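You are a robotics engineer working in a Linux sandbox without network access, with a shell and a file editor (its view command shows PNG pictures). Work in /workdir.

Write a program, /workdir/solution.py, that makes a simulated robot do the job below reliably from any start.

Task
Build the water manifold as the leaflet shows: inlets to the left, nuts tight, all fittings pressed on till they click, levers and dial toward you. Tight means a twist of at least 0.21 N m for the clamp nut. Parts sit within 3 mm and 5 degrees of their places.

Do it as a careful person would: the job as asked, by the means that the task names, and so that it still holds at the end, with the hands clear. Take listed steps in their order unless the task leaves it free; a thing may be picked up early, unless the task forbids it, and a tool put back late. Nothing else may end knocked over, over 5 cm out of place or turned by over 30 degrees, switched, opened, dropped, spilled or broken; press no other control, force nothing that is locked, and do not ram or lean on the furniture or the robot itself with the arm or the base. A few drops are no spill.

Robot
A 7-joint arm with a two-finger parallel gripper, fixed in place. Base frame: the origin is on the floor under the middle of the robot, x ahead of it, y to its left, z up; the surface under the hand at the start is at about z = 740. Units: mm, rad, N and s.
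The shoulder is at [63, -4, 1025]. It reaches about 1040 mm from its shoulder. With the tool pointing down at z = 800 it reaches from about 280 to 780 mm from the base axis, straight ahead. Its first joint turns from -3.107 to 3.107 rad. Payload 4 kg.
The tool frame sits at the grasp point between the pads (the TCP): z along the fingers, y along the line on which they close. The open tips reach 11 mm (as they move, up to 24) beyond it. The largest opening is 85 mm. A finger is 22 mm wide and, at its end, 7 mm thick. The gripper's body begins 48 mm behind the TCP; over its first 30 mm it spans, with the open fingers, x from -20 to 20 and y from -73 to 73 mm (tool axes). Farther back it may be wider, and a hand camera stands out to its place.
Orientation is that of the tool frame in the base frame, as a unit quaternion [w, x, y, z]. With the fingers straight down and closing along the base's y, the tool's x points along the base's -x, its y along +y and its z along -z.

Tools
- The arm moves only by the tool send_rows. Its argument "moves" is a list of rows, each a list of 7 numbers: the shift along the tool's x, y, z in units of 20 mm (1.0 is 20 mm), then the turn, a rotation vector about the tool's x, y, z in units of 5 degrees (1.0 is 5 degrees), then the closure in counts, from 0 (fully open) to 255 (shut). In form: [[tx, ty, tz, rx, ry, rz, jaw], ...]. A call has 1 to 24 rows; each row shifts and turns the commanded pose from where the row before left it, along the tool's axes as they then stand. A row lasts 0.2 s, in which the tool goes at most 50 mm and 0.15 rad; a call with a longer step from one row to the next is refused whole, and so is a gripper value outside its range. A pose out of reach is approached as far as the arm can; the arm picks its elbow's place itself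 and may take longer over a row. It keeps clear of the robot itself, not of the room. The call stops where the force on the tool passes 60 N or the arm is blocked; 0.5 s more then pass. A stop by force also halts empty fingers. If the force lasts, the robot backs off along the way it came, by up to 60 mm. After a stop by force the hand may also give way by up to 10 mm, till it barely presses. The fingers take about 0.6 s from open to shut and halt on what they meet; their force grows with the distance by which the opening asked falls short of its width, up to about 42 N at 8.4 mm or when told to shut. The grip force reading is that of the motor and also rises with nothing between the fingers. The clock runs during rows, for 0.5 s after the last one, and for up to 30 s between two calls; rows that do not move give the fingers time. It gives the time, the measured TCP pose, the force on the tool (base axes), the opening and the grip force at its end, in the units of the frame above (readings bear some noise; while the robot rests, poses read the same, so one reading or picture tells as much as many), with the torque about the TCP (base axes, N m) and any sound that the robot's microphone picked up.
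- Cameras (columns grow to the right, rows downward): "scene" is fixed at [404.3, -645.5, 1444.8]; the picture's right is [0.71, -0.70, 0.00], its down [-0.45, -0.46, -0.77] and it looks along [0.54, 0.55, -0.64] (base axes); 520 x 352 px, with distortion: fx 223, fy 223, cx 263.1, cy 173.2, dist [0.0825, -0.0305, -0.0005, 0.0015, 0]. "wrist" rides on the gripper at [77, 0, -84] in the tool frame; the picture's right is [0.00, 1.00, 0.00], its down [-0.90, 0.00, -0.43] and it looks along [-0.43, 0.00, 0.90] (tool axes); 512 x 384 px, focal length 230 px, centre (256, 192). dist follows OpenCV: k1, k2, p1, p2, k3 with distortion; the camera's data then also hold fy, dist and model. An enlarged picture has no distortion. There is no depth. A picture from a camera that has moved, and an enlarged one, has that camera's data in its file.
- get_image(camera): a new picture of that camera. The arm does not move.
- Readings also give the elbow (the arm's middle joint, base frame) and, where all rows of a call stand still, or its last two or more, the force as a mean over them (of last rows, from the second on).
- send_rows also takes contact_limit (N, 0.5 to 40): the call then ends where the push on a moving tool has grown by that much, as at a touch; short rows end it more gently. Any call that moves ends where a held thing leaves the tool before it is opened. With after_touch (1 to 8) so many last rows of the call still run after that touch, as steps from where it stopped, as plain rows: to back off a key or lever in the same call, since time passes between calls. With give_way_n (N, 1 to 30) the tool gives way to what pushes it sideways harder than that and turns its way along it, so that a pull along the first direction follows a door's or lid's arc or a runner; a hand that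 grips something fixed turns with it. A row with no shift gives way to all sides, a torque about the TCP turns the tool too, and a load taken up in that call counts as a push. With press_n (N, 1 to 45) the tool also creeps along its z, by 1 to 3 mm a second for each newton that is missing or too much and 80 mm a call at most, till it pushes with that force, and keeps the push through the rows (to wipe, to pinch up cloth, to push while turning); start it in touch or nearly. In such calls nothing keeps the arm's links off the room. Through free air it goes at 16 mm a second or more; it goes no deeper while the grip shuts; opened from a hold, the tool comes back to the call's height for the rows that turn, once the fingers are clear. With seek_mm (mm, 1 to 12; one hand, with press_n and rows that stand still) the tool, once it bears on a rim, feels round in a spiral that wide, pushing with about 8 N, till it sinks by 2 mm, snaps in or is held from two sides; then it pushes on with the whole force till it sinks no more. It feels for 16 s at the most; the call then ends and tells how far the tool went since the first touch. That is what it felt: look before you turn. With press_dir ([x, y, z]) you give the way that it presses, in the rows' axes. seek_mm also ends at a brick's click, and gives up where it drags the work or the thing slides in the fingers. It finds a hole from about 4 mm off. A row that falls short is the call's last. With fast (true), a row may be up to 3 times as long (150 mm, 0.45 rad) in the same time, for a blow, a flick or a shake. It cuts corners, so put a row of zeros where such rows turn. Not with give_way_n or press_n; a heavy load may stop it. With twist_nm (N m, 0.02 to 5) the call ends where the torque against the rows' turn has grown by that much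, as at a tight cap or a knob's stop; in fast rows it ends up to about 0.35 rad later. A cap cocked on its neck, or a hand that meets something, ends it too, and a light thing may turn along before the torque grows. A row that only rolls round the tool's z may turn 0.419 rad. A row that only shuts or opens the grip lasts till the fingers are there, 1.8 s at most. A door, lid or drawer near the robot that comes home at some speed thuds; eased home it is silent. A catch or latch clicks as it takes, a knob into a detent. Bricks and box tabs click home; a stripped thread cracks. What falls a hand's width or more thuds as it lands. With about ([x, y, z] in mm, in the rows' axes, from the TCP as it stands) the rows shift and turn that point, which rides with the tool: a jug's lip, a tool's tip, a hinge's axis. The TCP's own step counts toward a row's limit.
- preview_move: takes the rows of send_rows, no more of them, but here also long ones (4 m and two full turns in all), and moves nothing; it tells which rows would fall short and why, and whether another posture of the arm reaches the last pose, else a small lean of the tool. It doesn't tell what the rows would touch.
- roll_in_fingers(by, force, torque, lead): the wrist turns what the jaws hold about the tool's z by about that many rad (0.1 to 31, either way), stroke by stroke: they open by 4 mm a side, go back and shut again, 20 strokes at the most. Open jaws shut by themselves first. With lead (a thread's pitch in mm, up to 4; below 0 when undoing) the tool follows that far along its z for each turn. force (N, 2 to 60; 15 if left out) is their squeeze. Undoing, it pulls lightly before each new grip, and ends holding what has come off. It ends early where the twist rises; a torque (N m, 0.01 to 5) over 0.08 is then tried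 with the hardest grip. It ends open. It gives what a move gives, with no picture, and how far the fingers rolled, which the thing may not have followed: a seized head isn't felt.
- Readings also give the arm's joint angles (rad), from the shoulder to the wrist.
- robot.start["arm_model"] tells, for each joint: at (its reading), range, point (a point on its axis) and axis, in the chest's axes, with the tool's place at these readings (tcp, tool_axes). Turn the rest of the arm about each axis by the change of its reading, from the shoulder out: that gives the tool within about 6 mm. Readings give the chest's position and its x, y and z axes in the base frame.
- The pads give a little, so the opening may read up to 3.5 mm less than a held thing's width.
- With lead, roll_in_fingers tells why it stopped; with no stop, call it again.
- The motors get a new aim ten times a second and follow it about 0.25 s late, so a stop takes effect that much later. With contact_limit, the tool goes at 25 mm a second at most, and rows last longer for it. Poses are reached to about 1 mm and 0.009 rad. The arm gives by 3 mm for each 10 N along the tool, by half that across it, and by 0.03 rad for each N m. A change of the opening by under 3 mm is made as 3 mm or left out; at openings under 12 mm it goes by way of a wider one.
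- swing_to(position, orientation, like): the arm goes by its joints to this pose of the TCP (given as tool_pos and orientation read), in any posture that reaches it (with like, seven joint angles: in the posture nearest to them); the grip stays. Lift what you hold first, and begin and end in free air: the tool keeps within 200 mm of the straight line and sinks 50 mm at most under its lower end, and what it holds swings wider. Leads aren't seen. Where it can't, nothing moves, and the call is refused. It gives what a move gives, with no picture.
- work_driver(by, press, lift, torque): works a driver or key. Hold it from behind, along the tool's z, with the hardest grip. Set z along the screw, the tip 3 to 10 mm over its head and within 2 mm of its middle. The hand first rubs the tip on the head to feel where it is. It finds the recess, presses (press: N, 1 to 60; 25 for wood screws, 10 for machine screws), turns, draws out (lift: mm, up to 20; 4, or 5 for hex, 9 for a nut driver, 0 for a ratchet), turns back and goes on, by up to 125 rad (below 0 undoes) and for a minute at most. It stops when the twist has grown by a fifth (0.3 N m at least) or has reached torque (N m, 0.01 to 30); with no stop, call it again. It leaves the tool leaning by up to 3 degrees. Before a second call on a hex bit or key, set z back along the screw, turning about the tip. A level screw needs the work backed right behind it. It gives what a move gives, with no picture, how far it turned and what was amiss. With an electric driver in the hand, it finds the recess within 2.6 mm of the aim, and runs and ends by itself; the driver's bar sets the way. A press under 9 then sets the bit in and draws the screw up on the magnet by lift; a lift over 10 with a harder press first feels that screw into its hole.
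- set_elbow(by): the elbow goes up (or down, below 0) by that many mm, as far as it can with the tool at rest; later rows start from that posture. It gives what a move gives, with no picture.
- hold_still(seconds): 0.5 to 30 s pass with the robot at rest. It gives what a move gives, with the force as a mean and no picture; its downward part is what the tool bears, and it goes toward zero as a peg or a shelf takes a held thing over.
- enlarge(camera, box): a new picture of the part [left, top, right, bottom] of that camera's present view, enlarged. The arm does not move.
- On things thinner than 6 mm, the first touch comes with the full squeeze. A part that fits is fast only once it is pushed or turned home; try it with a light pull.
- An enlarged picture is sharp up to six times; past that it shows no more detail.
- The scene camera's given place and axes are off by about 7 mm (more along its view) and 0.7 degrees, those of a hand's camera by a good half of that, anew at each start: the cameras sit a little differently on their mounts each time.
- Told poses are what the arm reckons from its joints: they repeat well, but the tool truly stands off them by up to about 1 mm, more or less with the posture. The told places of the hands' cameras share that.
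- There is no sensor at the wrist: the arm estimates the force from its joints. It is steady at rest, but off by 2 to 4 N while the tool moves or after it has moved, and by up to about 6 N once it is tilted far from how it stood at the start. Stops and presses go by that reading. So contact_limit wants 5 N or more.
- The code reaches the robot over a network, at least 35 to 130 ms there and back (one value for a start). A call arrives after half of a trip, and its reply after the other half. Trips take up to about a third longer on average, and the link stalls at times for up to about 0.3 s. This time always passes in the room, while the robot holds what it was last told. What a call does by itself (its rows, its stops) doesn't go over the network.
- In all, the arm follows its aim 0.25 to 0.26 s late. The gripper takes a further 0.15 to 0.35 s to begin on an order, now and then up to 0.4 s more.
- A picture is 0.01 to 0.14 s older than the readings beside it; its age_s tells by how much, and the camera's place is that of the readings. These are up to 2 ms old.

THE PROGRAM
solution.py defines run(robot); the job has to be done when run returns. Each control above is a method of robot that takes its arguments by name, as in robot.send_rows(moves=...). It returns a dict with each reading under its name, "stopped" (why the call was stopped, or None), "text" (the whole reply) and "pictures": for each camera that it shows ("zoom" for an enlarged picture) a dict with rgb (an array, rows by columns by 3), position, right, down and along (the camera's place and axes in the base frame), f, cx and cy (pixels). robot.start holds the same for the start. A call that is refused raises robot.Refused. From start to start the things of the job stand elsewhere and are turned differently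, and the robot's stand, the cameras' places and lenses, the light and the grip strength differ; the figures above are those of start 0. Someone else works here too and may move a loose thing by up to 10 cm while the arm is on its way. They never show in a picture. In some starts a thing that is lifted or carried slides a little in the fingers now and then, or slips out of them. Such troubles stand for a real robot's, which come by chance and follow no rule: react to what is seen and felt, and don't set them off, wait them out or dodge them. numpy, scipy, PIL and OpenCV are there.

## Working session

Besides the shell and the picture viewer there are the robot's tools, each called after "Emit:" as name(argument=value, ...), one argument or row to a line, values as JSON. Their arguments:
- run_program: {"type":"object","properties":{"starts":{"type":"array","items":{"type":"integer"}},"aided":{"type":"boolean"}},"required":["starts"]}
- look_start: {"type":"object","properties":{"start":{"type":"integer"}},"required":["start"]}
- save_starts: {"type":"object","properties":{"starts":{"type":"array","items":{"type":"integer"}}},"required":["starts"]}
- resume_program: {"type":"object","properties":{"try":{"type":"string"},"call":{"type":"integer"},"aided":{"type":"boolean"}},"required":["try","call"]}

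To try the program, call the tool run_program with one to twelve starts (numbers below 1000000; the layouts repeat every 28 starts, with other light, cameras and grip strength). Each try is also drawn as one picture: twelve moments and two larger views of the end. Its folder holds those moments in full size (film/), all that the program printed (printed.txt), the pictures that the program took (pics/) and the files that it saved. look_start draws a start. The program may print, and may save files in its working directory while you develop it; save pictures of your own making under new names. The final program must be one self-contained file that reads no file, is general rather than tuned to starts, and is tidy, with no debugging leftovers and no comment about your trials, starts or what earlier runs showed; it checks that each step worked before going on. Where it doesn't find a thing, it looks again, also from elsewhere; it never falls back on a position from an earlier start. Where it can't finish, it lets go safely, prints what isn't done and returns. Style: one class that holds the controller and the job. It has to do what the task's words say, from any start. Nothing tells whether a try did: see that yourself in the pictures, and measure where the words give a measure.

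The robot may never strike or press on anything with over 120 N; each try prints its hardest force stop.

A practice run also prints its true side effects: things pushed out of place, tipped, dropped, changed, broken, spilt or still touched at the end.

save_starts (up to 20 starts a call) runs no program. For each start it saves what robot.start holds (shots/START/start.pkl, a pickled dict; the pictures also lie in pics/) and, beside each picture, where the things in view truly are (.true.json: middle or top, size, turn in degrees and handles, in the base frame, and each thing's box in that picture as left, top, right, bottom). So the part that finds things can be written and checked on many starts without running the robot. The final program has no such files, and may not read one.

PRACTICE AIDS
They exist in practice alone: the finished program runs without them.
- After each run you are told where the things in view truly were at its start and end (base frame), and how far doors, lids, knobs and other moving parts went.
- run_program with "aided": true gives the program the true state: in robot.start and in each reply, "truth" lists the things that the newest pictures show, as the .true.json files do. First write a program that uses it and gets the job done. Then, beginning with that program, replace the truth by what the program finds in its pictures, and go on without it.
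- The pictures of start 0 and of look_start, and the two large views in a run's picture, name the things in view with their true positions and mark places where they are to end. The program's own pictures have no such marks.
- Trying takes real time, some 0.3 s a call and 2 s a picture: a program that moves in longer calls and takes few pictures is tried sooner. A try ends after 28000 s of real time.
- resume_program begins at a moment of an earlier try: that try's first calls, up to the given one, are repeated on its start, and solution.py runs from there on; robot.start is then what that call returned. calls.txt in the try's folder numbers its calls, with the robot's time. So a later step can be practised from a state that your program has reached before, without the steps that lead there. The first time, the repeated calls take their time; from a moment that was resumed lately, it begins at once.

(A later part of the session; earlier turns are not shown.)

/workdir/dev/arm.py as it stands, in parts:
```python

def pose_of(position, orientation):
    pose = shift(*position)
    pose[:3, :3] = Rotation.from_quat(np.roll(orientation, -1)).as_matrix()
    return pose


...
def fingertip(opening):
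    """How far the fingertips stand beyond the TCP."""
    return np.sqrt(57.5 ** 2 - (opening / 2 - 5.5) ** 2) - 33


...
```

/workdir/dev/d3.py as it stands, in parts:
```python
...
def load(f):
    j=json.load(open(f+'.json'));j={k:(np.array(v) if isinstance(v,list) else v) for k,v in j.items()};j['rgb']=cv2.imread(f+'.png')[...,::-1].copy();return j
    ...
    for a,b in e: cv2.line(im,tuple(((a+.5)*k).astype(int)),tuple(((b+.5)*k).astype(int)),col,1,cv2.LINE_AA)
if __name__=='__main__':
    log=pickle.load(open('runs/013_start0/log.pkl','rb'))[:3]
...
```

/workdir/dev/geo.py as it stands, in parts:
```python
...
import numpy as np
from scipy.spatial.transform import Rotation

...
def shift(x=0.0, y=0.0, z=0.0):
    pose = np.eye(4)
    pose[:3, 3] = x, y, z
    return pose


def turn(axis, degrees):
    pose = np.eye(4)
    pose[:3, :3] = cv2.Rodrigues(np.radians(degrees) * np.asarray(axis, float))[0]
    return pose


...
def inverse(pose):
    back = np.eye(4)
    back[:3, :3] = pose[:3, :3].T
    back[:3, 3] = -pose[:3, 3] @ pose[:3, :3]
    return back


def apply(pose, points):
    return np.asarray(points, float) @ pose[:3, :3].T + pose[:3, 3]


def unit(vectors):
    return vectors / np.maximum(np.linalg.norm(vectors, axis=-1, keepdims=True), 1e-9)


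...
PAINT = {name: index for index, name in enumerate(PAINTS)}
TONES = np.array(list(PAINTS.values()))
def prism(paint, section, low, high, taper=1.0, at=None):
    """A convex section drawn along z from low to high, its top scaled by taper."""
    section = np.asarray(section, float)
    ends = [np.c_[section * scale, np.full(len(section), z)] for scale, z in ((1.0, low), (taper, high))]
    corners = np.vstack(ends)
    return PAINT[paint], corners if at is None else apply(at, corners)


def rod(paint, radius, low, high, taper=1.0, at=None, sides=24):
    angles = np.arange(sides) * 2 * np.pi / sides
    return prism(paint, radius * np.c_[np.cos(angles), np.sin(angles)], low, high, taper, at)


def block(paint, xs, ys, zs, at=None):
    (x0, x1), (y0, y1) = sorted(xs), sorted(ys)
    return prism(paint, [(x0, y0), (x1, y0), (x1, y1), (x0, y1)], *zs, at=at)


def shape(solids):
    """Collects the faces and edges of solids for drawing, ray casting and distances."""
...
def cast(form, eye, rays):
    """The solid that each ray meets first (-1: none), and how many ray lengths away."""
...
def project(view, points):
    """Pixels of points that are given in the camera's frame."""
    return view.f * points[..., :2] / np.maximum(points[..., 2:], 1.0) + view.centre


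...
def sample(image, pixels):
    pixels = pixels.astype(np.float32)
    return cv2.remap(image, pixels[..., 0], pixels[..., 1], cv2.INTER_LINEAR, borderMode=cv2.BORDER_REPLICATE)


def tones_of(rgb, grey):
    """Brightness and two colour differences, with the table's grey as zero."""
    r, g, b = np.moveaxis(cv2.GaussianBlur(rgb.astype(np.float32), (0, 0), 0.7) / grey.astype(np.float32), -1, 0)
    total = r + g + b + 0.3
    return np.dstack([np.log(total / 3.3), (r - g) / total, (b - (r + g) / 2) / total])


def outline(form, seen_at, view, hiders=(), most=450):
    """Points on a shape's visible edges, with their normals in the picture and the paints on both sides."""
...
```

View /tmp/a.png

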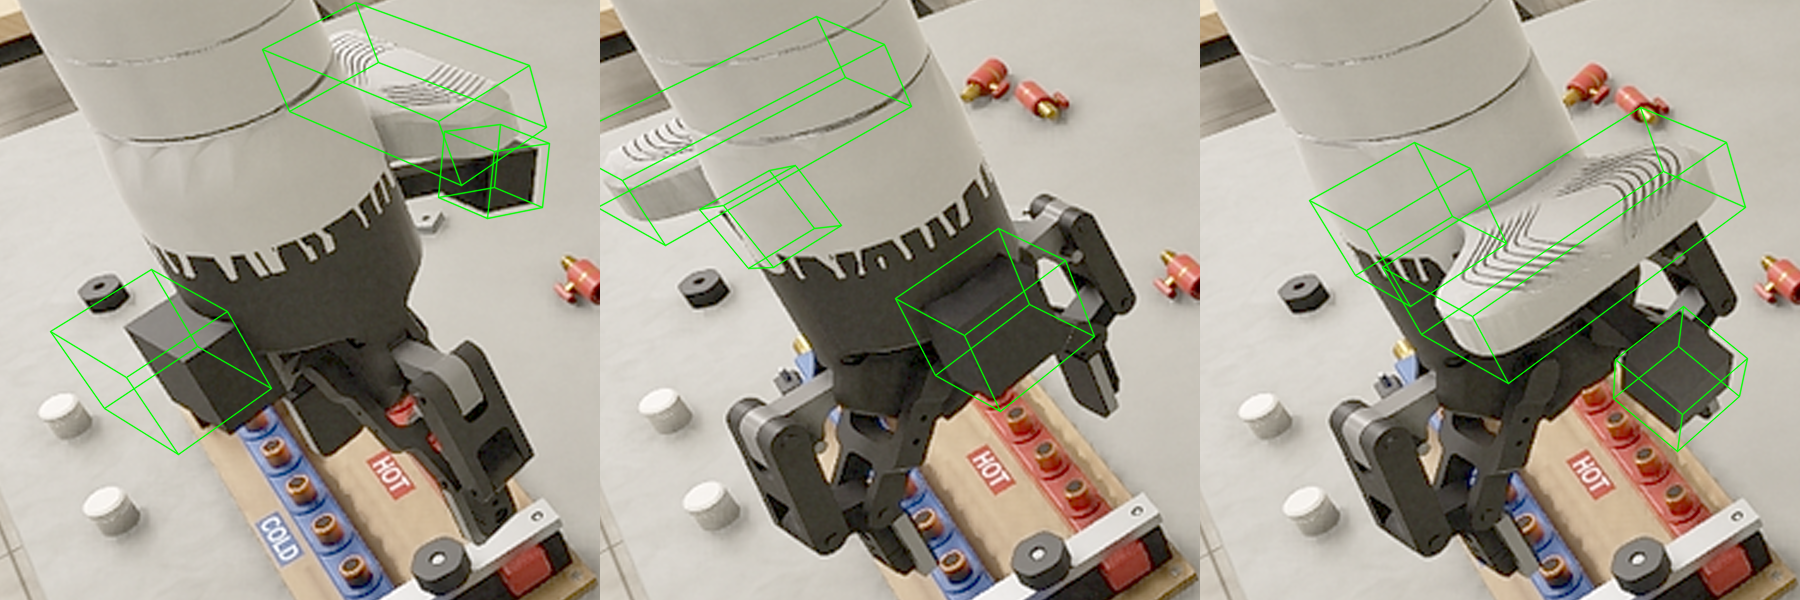

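```bash
cd /workdir
cat > dev/parts.py <<'E'


# ---------------------------------------------------------------- the things of the job

PITCH = 44.0            # between the spigots of a bar
SPIGOT_TOP = 45.0       # over the underside of a bar
SOCKET_DEPTH = 16.0     # of a fitting that has clicked home
SADDLE_FLOOR = 23.8     # over the table
STRAP_SEAT = 49.8
STUD_TOP = 75.0


def board_solids():
    solids = [block("wood", (-75, 75), (-180, 180), (0, 10))]
    for side in (1, -1):
        at, wide = shift(0, 150 * side), (-10, 10)
        upright = at @ turn(X, 90)
        solids += [block("black", (-70, 70), wide, (10, 23.3), at),
                   prism("black", [(-26, 23.3), (26, 23.3), (26, 42), (24, 45.5), (-24, 45.5), (-26, 42)], *wide, at=upright),
                   rod("steel", 4, 45.5, STUD_TOP, at=at)]
        for end in (1, -1):
            post = np.array([(54, 23.3), (70, 23.3), (70, 45.5), (56, 45.5), (54, 42)]) * (end, 1)
            solids += [prism("black", post, *wide, at=upright), rod("steel", 2.8, 45.5, 58.5, at=at @ shift(62 * end)),
                       rod("steel", 3.6, 10, 10.8, at=shift(66 * end, 171 * side))]
    return solids


def spigot_at(index):
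    """The top of a bar's spigot, counted from the inlet."""
    return shift(0, (2.5 - index) * PITCH, SPIGOT_TOP)


def bar_solids(colour):
    inlet = shift(0, 0, 13) @ turn(X, -90)
    solids = [block(colour, (-12.5, 12.5), (-168, 168), (0, 25.6)), rod("brass", 11.4, 168, 176, at=inlet, sides=6),
              rod("brass", 8.7, 176, 194, at=inlet)]
    solids += [block(colour, (-16, 16), (133.3 * end, 138.5 * end), (0.5, 25.5)) for end in (1, -1)]
    for at in map(spigot_at, range(6)):
        solids += [rod("copper", 7.3, -19.4, -1, at=at), rod("copper", 7.3, -1, 0, 0.87, at), rod("black", 5.5, 0, 0.1, at=at)]
    return solids


def valve_solids(colour):
    return [rod(colour, 12.5, 0, 15.8), rod("brass", 12.5, 15.8, 18.8), rod(colour, 12.5, 18.8, 35.7),
            rod(colour, 12.5, 35.7, 38, 0.83), rod("brass", 6.4, 38, 53), rod("brass", 6.4, 53, 58, 0.85),
            rod("brass", 4.2, 11, 18.4, at=shift(0, 0, 29) @ turn(Y, -90)), block(colour, (-25, -18.4), (-4.3, 4.3), (17.3, 40.5))]


def gauge_solids():
    dial = shift(0, 0, 47) @ turn(Y, -90)
    return [rod("black", 12.4, 0, 21), rod("brass", 6, 21, 28, sides=6), rod("black", 20, -8.7, 8.7, at=dial)]


def strap_solids():
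    holes = [rod("black", radius, 10, 10.05, at=shift(x)) for x, radius in ((0, 4.7), (62, 3.6), (-62, 3.6))]
    return [block("steel", (-72, 72), (-11, 11), (0, 10))] + holes


def nut_solids():
    section = [turn(Z, 60 * k)[:2, :2] @ (14.3, side) for k in range(6) for side in (-6, 6)]
    return [prism("black", section, 0, 18)]


def leaflet_solids():
    return [block("white", (0, 3), (-210, 210), (0, 297), at=turn(Y, 20))]


def cloud_of(form, spacing):
    """Points that cover a shape: its edges, and its faces as seen from the six sides."""
    lengths = np.linalg.norm(form.ends[:, 1] - form.ends[:, 0], axis=1)
    points = [np.linspace(*ends, int(length / spacing) + 2) for ends, length in zip(form.ends, lengths)]
    low, high = form.corners.min(0), form.corners.max(0)
    for axis in range(3):
        lines = [np.arange(low[k], high[k], spacing) if k != axis else [form.middle[k]] for k in range(3)]
        sheet = np.stack(np.meshgrid(*lines), -1).reshape(-1, 3)
        for eye in form.middle + 1e4 * np.outer((1, -1), np.eye(3)[axis]):
            hit, depth = cast(form, eye, sheet - eye)
            points.append(eye + (sheet - eye)[hit >= 0] * depth[hit >= 0, None])
    points = np.vstack(points)
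    return points[np.unique(np.round(points / (0.7 * spacing)), axis=0, return_index=True)[1]]


def kind_of(solids, keys, rests=(np.eye(4),), period=360, count=1, spacing=3.0):
    """keys weigh the paints that give a thing away; rests are the ways it can lie, the upright one first."""
    form = shape(solids)
    return Record(form=form, keys=keys, rests=rests, period=period, count=count, cloud=cloud_of(form, spacing))


def lying(height, middle, pitch, roll):
    """A fitting on its side, its top toward x."""
    return shift(0, 0, height) @ turn(Y, pitch) @ turn(Z, roll) @ shift(0, 0, -middle)


VALVE_RESTS = (np.eye(4), lying(12.5, 29, 90, 108.5), lying(12.5, 29, 90, -108.5))
KINDS = {
    "board": kind_of(board_solids(), dict(wood=0.55, black=0.2), period=180, spacing=4.0),
    "leaflet": kind_of(leaflet_solids(), dict(white=0.4), spacing=12.0),
    "red bar": kind_of(bar_solids("red"), dict(red=0.55, brass=0.15)),
    "blue bar": kind_of(bar_solids("blue"), dict(blue=0.55, brass=0.15)),
    "red valve": kind_of(valve_solids("red"), dict(red=0.5, brass=0.2), VALVE_RESTS, count=4),
    "blue valve": kind_of(valve_solids("blue"), dict(blue=0.5, brass=0.2), VALVE_RESTS, count=5),
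    "gauge": kind_of(gauge_solids(), dict(black=0.55, brass=0.1), (np.eye(4), lying(11.3, 33.5, 94.4, 180))),
    "nut": kind_of(nut_solids(), dict(black=0.55), period=60, count=2),
    "strap": kind_of(strap_solids(), dict(black=0.3), period=180, count=2),
    "cap": kind_of([rod("white", 12.5, 0, 23.7), rod("white", 12.5, 23.7, 26, 0.84)], dict(white=0.4), period=1, count=2),
}


@lru_cache(maxsize=None)
def hand_form(inner, opening):
    """The hand in the tool frame, its pads filling what they sweep from the opening down to inner."""
    tip, half = fingertip(inner), opening / 2
    solids = [rod("black", 47, -330, -92, sides=8), block("black", (-20, 20), (-half - 32, half + 32), (-92, -48)),
              block("black", (-62, -20), (-21, 21), (-128, -85)), block("black", (20, 104), (-16, 16), (-125, -77)),
              block("black", (40, 80), (-46, 46), (-165, -138))]
    for side in (1, -1):
        back = np.array([(half + 6, tip - 6), (half + 15, tip - 24), (half + 27, tip - 48), (half + 27, -48),
                         (half + 2, -48), (half + 2, tip - 37)]) * (side, 1)
        solids += [block("black", (-11, 11), (side * inner / 2, side * (half + 7.3)), (fingertip(opening) - 38, tip)),
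                   prism("black", back, -11, 11, at=turn(Z, 90) @ turn(X, 90)),
                   block("black", (-19, 19), (side * (half + 2), side * (half + 30)), (-48, tip - 40))]
    return shape(solids)
E
cat > dev/find.py <<'E'


# ---------------------------------------------------------------- finding things on the table

def likeness(tones, paint, cell):
    """How much each cell of a picture of the table looks like a paint, from 0 to 1."""
    light, colour = tones[..., 0], tones[..., 1:]
    strength = np.linalg.norm(colour, axis=2)
    if paint == "black":
        return np.clip((-0.4 - light) / 0.3, 0, 1) * np.clip((0.16 - strength) / 0.06, 0, 1)
    if paint == "white":
        coarse = np.clip(128 + 100 * cv2.resize(light, None, fx=cell / 8, fy=cell / 8, interpolation=cv2.INTER_AREA), 0, 255)
        around = (cv2.resize(cv2.medianBlur(coarse.astype(np.uint8), 9), light.shape[::-1]) - 128.0) / 100
        return np.clip((light - around - 0.02) / 0.1, 0, 1) * np.clip((0.09 - strength) / 0.04, 0, 1)
    wanted = TONES[PAINT[paint], 1:]
    along = colour @ unit(wanted)
    return np.clip(along / np.linalg.norm(wanted) / 0.25 - 0.8, 0, 1) * np.clip((along / (strength + 1e-6) - 0.84) / 0.08, 0, 1)


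def grain(tones):
    """Two maps that hold the direction of edges as a doubled angle; faint edges count less."""
    weighed = tones * np.float32((0.5, 1, 1))
    dy, dx = np.gradient(weighed, axis=(0, 1))
    total = np.sum(dx * dx + dy * dy, 2) + 0.015 ** 2
    return np.dstack([np.sum(dx * dx - dy * dy, 2) / total, np.sum(2 * dx * dy, 2) / total])


def chart_of(views, middle, half, cell):
    """Lays pictures flat on the level square round a point; each cell comes from the one that shows it best."""
    steps = np.arange(-np.ceil(half / cell), np.ceil(half / cell) + 1) * cell
    points = np.stack(np.meshgrid(middle[0] + steps, middle[1] + steps, [middle[2]]), -1)[:, :, 0].astype(np.float32)
    size = len(steps)
    chart = Record(points=points, cell=cell, tones=np.zeros((size, size, 3), np.float32), worth=np.zeros((size, size)),
                   edges=np.zeros((size, size, 2), np.float32), eyes=np.zeros((size, size, 3)), paints={})
    for view in views:
        local = apply(inverse(view.pose), points)
        pixels = project(view, local)
        inside = np.all((pixels > 1) & (pixels < view.size - 2), 2) & (sample(view.clear, pixels) > 0.99)
        worth = inside * view.f * (view.pose[2, 3] - middle[2]) ** 2 / np.linalg.norm(local, axis=2) ** 3
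        better = worth > chart.worth
        if better.any():
            blur = 0.4 * cell * np.median(view.f / local[better, 2])
            tones = sample(cv2.GaussianBlur(view.tones, (0, 0), blur), pixels)
            chart.tones[better], chart.edges[better] = tones[better], grain(tones)[better]
            chart.worth[better], chart.eyes[better] = worth[better], view.pose[:3, 3]
    return chart


def sketch(form, pose, eye, corner, size, cell):
    """Paints a shape as a chart would show it from an eye. Gives the paints and their tones."""
    paints, shade = np.zeros((size, size), np.uint8), np.zeros((size, size), np.float32)
    solids = [(paint, apply(pose, corners)) for paint, corners in form.solids]
    solids.sort(key=lambda solid: (round(solid[1][:, 2].mean()), -np.linalg.norm(solid[1].mean(0) - eye)))
    for paint, corners in solids:
        flat = eye[:2] + (corners - eye)[:, :2] * (eye[2] - corner[2]) / np.maximum(eye[2] - corners[:, 2:], 20)
        marks = np.round((flat - corner[:2]) / cell * 16).astype(np.int32).reshape(2, -1, 2)
        hull = cv2.convexHull(marks.reshape(-1, 2))
        cv2.fillConvexPoly(paints, hull, paint, cv2.LINE_8, 4)
        cv2.fillConvexPoly(shade, hull, -0.3, cv2.LINE_8, 4)
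        ends = corners.reshape(2, -1, 3).mean(1)
        if (ends[1] - ends[0])[2] > 0.7 * np.linalg.norm(ends[1] - ends[0]):
            cv2.fillConvexPoly(shade, marks[1], 0.3, cv2.LINE_8, 4)
    tones = TONES[paints].astype(np.float32)
    tones[..., 0] += shade
    return paints, tones


def template_of(kind, paints, tones, cell):
    """Weights that rate a piece of a chart: the key paints inside and not round them, and edges along the outline."""
    layers, ring = [], np.ones((2 * int(np.ceil(5 / cell)) + 1,) * 2, np.uint8)
    for paint, weight in kind.keys.items():
        inside = (paints == PAINT[paint]).astype(np.uint8)
        around = cv2.dilate(inside, ring) - inside
        layers.append(weight * (inside / max(inside.sum(), 1) - 0.7 * around / max(around.sum(), 1)))
    edges = grain(cv2.GaussianBlur(tones, (0, 0), 0.5))
    edges *= (1 - sum(kind.keys.values())) / max(np.linalg.norm(edges, axis=2).sum(), 1)
    return np.dstack(layers + [edges]).astype(np.float32)


def search(chart, kind, floor, free, reach, least, rests=None):
    """Places within reach of a chart's middle where a thing seems to rest on a floor, best first: (score, pose)."""
    for paint in kind.keys:
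        if paint not in chart.paints:
            chart.paints[paint] = likeness(chart.tones, paint, chart.cell) * (chart.worth > 0)
    thin = max(1, round(kind.form.radius / 45 / chart.cell))
    features = np.dstack([chart.paints[paint] for paint in kind.keys] + [chart.edges]) * free[..., None]
    features = cv2.blur(features.astype(np.float32), (thin | 1,) * 2)[::thin, ::thin]
    cell, points, eyes = chart.cell * thin, chart.points[::thin, ::thin], chart.eyes[::thin, ::thin]
    rim = int((np.linalg.norm(kind.form.corners, axis=1).max() + 12) / cell)
    features = np.pad(features, ((rim, rim), (rim, rim), (0, 0)))
    near = np.linalg.norm(points - chart.points[(len(chart.points) // 2,) * 2], axis=2) < reach
    key = cv2.blur(features[..., 0], (rim // 2 | 1,) * 2)[rim:-rim, rim:-rim] * (rim // 2 * cell) ** 2
    hopeful = near & (key > (20 if "strap" in kind.name else 0.02 * (rim * cell) ** 2))
    step = min(12.0, np.degrees(2 * cell / kind.form.radius))
    yaws = np.linspace(0, kind.period, int(np.ceil(kind.period / step)), endpoint=False)
    trials = [turn(Z, yaw) @ rest for rest in rests or kind.rests for yaw in yaws]
    best, which = np.zeros(near.shape, np.float32), np.zeros(near.shape, int)
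    tile = int(max(160, kind.form.radius) / cell)
    labels = cv2.connectedComponents(hopeful.astype(np.uint8))[1]
    for label, box in enumerate(ndimage.find_objects(labels), 1):
        for top in range(box[0].start, box[0].stop, tile):
            for left in range(box[1].start, box[1].stop, tile):
                area = np.s_[top:min(top + tile, box[0].stop), left:min(left + tile, box[1].stop)]
                cells = np.argwhere(labels[area] == label)
                if len(cells) == 0:
                    continue
                at = tuple(cells[np.argmin(np.abs(cells - cells.mean(0)).sum(1))] + (top, left))
                piece = features[top:area[0].stop + 2 * rim, left:area[1].stop + 2 * rim]
                for index, trial in enumerate(trials):
                    drawn = sketch(kind.form, shift(*points[at][:2], floor) @ trial, eyes[at],
                                   points[at] - (rim * cell, rim * cell, 0), 2 * rim + 1, cell)
                    score = cv2.matchTemplate(piece, template_of(kind, *drawn, cell), cv2.TM_CCORR) * hopeful[area]
                    which[area][score > best[area]] = index
                    best[area] = np.maximum(best[area], score)
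    peaks = np.argwhere((best > least) & (best == ndimage.maximum_filter(best, int(16 / cell) | 1)))
    found = [(float(best[r, c]), shift(*points[r, c, :2], floor) @ trials[which[r, c]]) for r, c in peaks]
    return sorted(found, key=lambda item: -item[0])
E
sed -i '1s/^/from functools import lru_cache\n/; s/^from scipy.spatial.transform/from scipy import ndimage\nfrom scipy.spatial.transform/' dev/geo.py; head -8 dev/geo.py
cat > dev/t1.py <<'E'
import pickle,sys,time,json,re
exec(''.join(open('/workdir/dev/%s.py'%n).read() for n in ('geo','arm','parts','find')))
for n,k in KINDS.items(): k.name=n
def cam_of(pic):
    T=np.eye(4);U,_,V=np.linalg.svd(np.array([pic['right'],pic['down'],pic['along']]).T);T[:3,:3]=U@V;T[:3,3]=pic['position'];return T
def mkview(l,bal):
    pic=l['pic'];rgb=pic['rgb'];lum=rgb.mean(2);lvl=np.median(lum[lum>0.45*np.percentile(lum,80)])
    v=Record(rgb=rgb,tones=tones_of(rgb,bal*lvl),f=pic['f'],centre=np.array([pic['cx'],pic['cy']])-0.5,size=np.array(rgb.shape[1::-1]),pose=cam_of(pic))
    v.clear=np.ones(rgb.shape[:2],np.float32);w=int(l['opening'])
    for _,c in hand_form(w,w).solids[5:]+hand_form(w,w).solids[1:2]:
        p=project(v,apply(inverse(v.pose)@l['T'],c));cv2.fillConvexPoly(v.clear,cv2.convexHull(np.clip(p,-3e3,3e3).astype(np.int32)),0)
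    v.clear=cv2.erode(v.clear,np.ones((int(v.f/25),)*2))
    return v
if __name__=='__main__':
    ims=[]
    for s in (1,5,11,19):
        log=[l for l in pickle.load(open(f'runs/011_start{s}/log.pkl','rb')) if (l['box'] is None)==(sys.argv[1]=='p')]
        px=np.vstack([l['pic']['rgb'][::4,::4].reshape(-1,3) for l in log]).astype(float);px=px[px.mean(1)>70];bal=np.median(px/px.mean(1)[:,None],0)
        V=[mkview(l,bal) for l in log];t=time.time();ch=chart_of(V,(400,0,750),700,2.);print(s,bal.round(2),'chart',round(time.time()-t,1))
        im=np.clip(150*np.exp(ch.tones[...,:1])*(1+np.dstack([1.5*ch.tones[...,1]-ch.tones[...,2],-1.5*ch.tones[...,1]-ch.tones[...,2],2*ch.tones[...,2]])),0,255).astype('u1').copy()
        free=np.ones(ch.worth.shape,np.float32)
        for n,k in KINDS.items():
            if n=='leaflet': continue
            t=time.time();F=search(ch,k,740,free,700,.25);out=[]
            for sc,T in F:
                m=apply(T,k.form.middle);rc=np.round((m[:2]-ch.points[0,0,:2])/2).astype(int)
                if free[rc[1],rc[0]]==0: continue
                out.append('%.2f'%sc)
                if len(out)<=k.count:
                    p,_=sketch(k.form,T,ch.eyes[rc[1],rc[0]],ch.points[0,0],len(free),2.);free[cv2.dilate(p,np.ones((3,3)))>0]=0
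                    cv2.drawContours(im,cv2.findContours((p>0).astype('u1'),0,1)[0],-1,(0,255,0),1)
                else: cv2.putText(im,n[0]+'%d'%(sc*100),tuple(rc),0,.3,(255,0,255))
            print(' ',n,out[:k.count],out[k.count:k.count+3],round(time.time()-t,1),end=';')
        print();ims.append(np.ascontiguousarray(im[:,250:]))
    cv2.imwrite('/tmp/a.png',np.hstack(ims)[...,::-1])
E
python3 dev/t1.py p
```

```text
from functools import lru_cache
from types import SimpleNamespace as Record

import cv2
import numpy as np
from scipy import ndimage
from scipy.spatial.transform import Rotation

1 [1.11 1.03 0.86] chart 0.5
  board ['0.58'] [] 7.6;  red bar ['0.55'] [] 6.1;  blue bar ['0.52'] [] 5.4;  red valve ['0.67', '0.67', '0.64', '0.64'] ['0.43', '0.38', '0.36'] 5.2;  blue valve ['0.67', '0.66', '0.59', '0.52', '0.50'] [] 2.8;  gauge ['0.73'] ['0.48', '0.48', '0.41'] 16.1;  nut ['0.82', '0.78'] ['0.44', '0.42', '0.42'] 0.4;  strap ['0.49', '0.44'] ['0.38', '0.37', '0.36'] 9.9;  cap ['0.80', '0.39'] ['0.39', '0.38', '0.36'] 0.2;
5 [1.06 1.03 0.91] chart 0.5
  board ['0.51'] [] 6.8;  red bar ['0.64'] ['0.25'] 6.2;  blue bar ['0.59'] [] 4.8;  red valve ['0.65', '0.62', '0.61', '0.44'] ['0.33', '0.32', '0.32'] 4.2;  blue valve ['0.62', '0.58', '0.54', '0.53', '0.51'] [] 3.6;  gauge ['0.70'] ['0.49', '0.47', '0.39'] 11.8;  nut ['0.79', '0.57'] ['0.44', '0.40', '0.39'] 0.3;  strap ['0.36', '0.36'] ['0.34', '0.33', '0.33'] 8.1;  cap ['0.57', '0.53'] ['0.46', '0.45', '0.44'] 0.2;
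11 [1.09 1.03 0.88] chart 0.5
  board ['0.59'] [] 7.4;  red bar ['0.60'] [] 6.7;  blue bar ['0.54'] [] 6.7;  red valve ['0.67', '0.67', '0.63', '0.62'] ['0.44', '0.41', '0.31'] 4.3;  blue valve ['0.65', '0.62', '0.61', '0.61', '0.57'] [] 4.1;  gauge ['0.75'] ['0.50', '0.49', '0.46'] 16.5;  nut ['0.83', '0.70'] ['0.49', '0.43', '0.41'] 0.4;  strap ['0.55', '0.54'] ['0.37', '0.32', '0.32'] 8.7;  cap ['0.64', '0.63'] ['0.41', '0.39', '0.39'] 0.2;
19 [1.09 1.02 0.89] chart 0.5
  board ['0.50'] [] 6.6;  red bar ['0.59'] [] 6.9;  blue bar ['0.61'] [] 5.4;  red valve ['0.68', '0.65', '0.60', '0.56'] ['0.35', '0.35', '0.33'] 3.4;  blue valve ['0.65', '0.58', '0.57', '0.55', '0.55'] [] 3.2;  gauge ['0.66'] ['0.49', '0.48', '0.47'] 12.4;  nut ['0.83', '0.66'] ['0.43', '0.41', '0.41'] 0.4;  strap ['0.53', '0.49'] ['0.36', '0.36', '0.36'] 9.2;  cap ['0.71', '0.70'] ['0.40', '0.38', '0.38'] 0.2;
```

View /tmp/a.png

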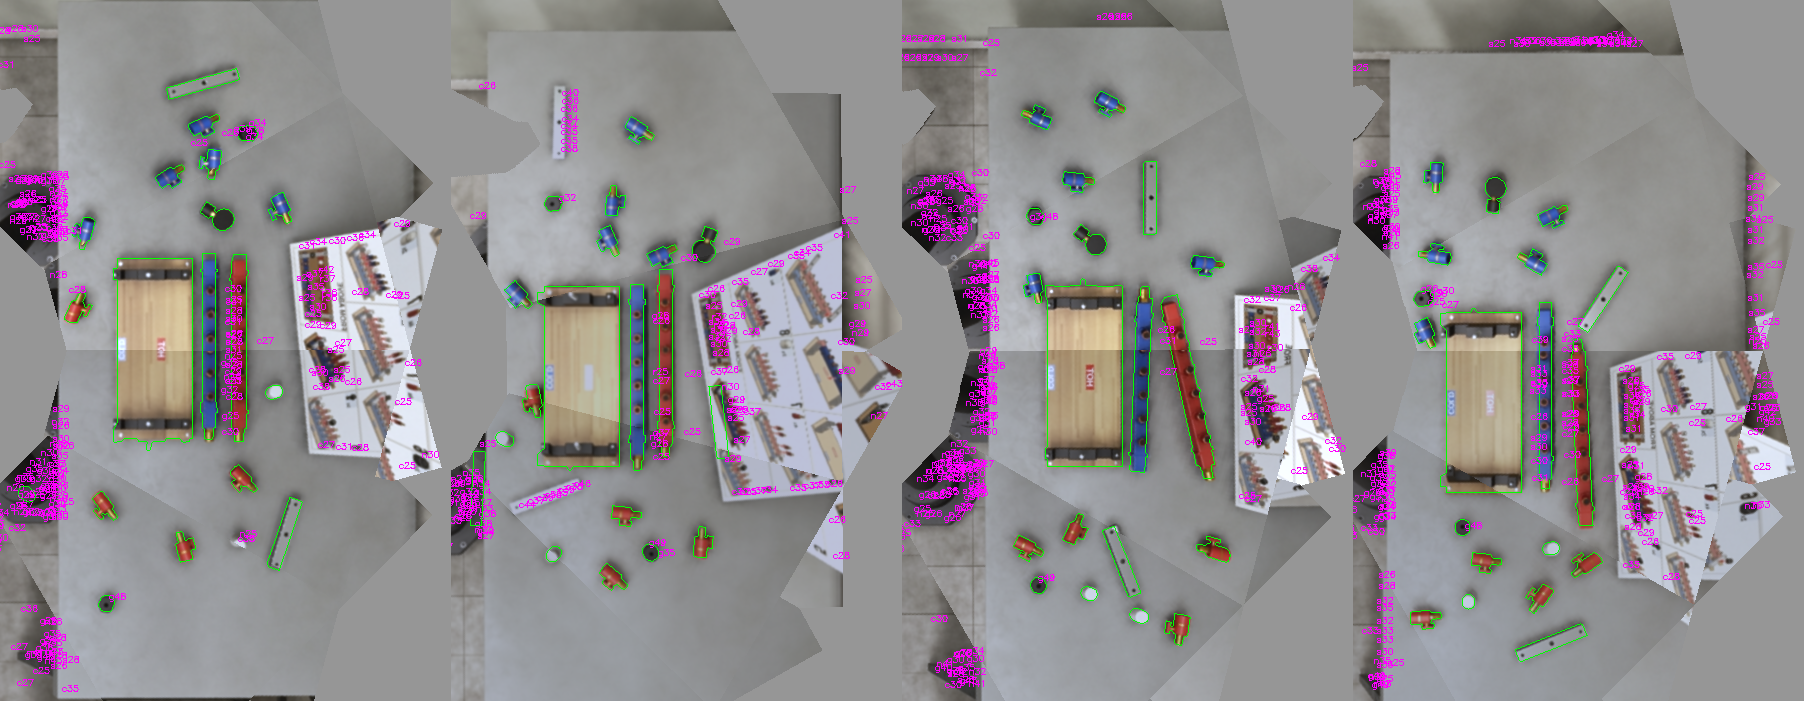

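```bash
cd /workdir; ls; ls dev runs | head -80; wc -l dev/*.py
```

```text
dev
pics
runs
shots
solution.py
start0
summ.py
dev:
arm.py
base.py
d1.py
d2.py
d3.py
dims.py
e1.py
e2.py
e3.py
e4.py
e5.py
exp.py
find.py
geo.py
lay.py
mont.py
parts.py
t1.py
tri.py

runs:
002_start1
004_start0
005_start0
006_start0
007_start0
008_start0
009_start0
010_start0
011_start1
011_start11
011_start19
011_start5
012_start0
013_start0
014_start0
015_start0
016_start0
017_start0
018_start0
019_start0
020_start0
021_start0
   59 dev/arm.py
   78 dev/base.py
   25 dev/d1.py
   63 dev/d2.py
   15 dev/d3.py
   42 dev/dims.py
   15 dev/e1.py
   33 dev/e2.py
    9 dev/e3.py
   20 dev/e4.py
   25 dev/e5.py
   43 dev/exp.py
  117 dev/find.py
  240 dev/geo.py
   30 dev/lay.py
   13 dev/mont.py
  122 dev/parts.py
   35 dev/t1.py
   32 dev/tri.py
 1016 total
```

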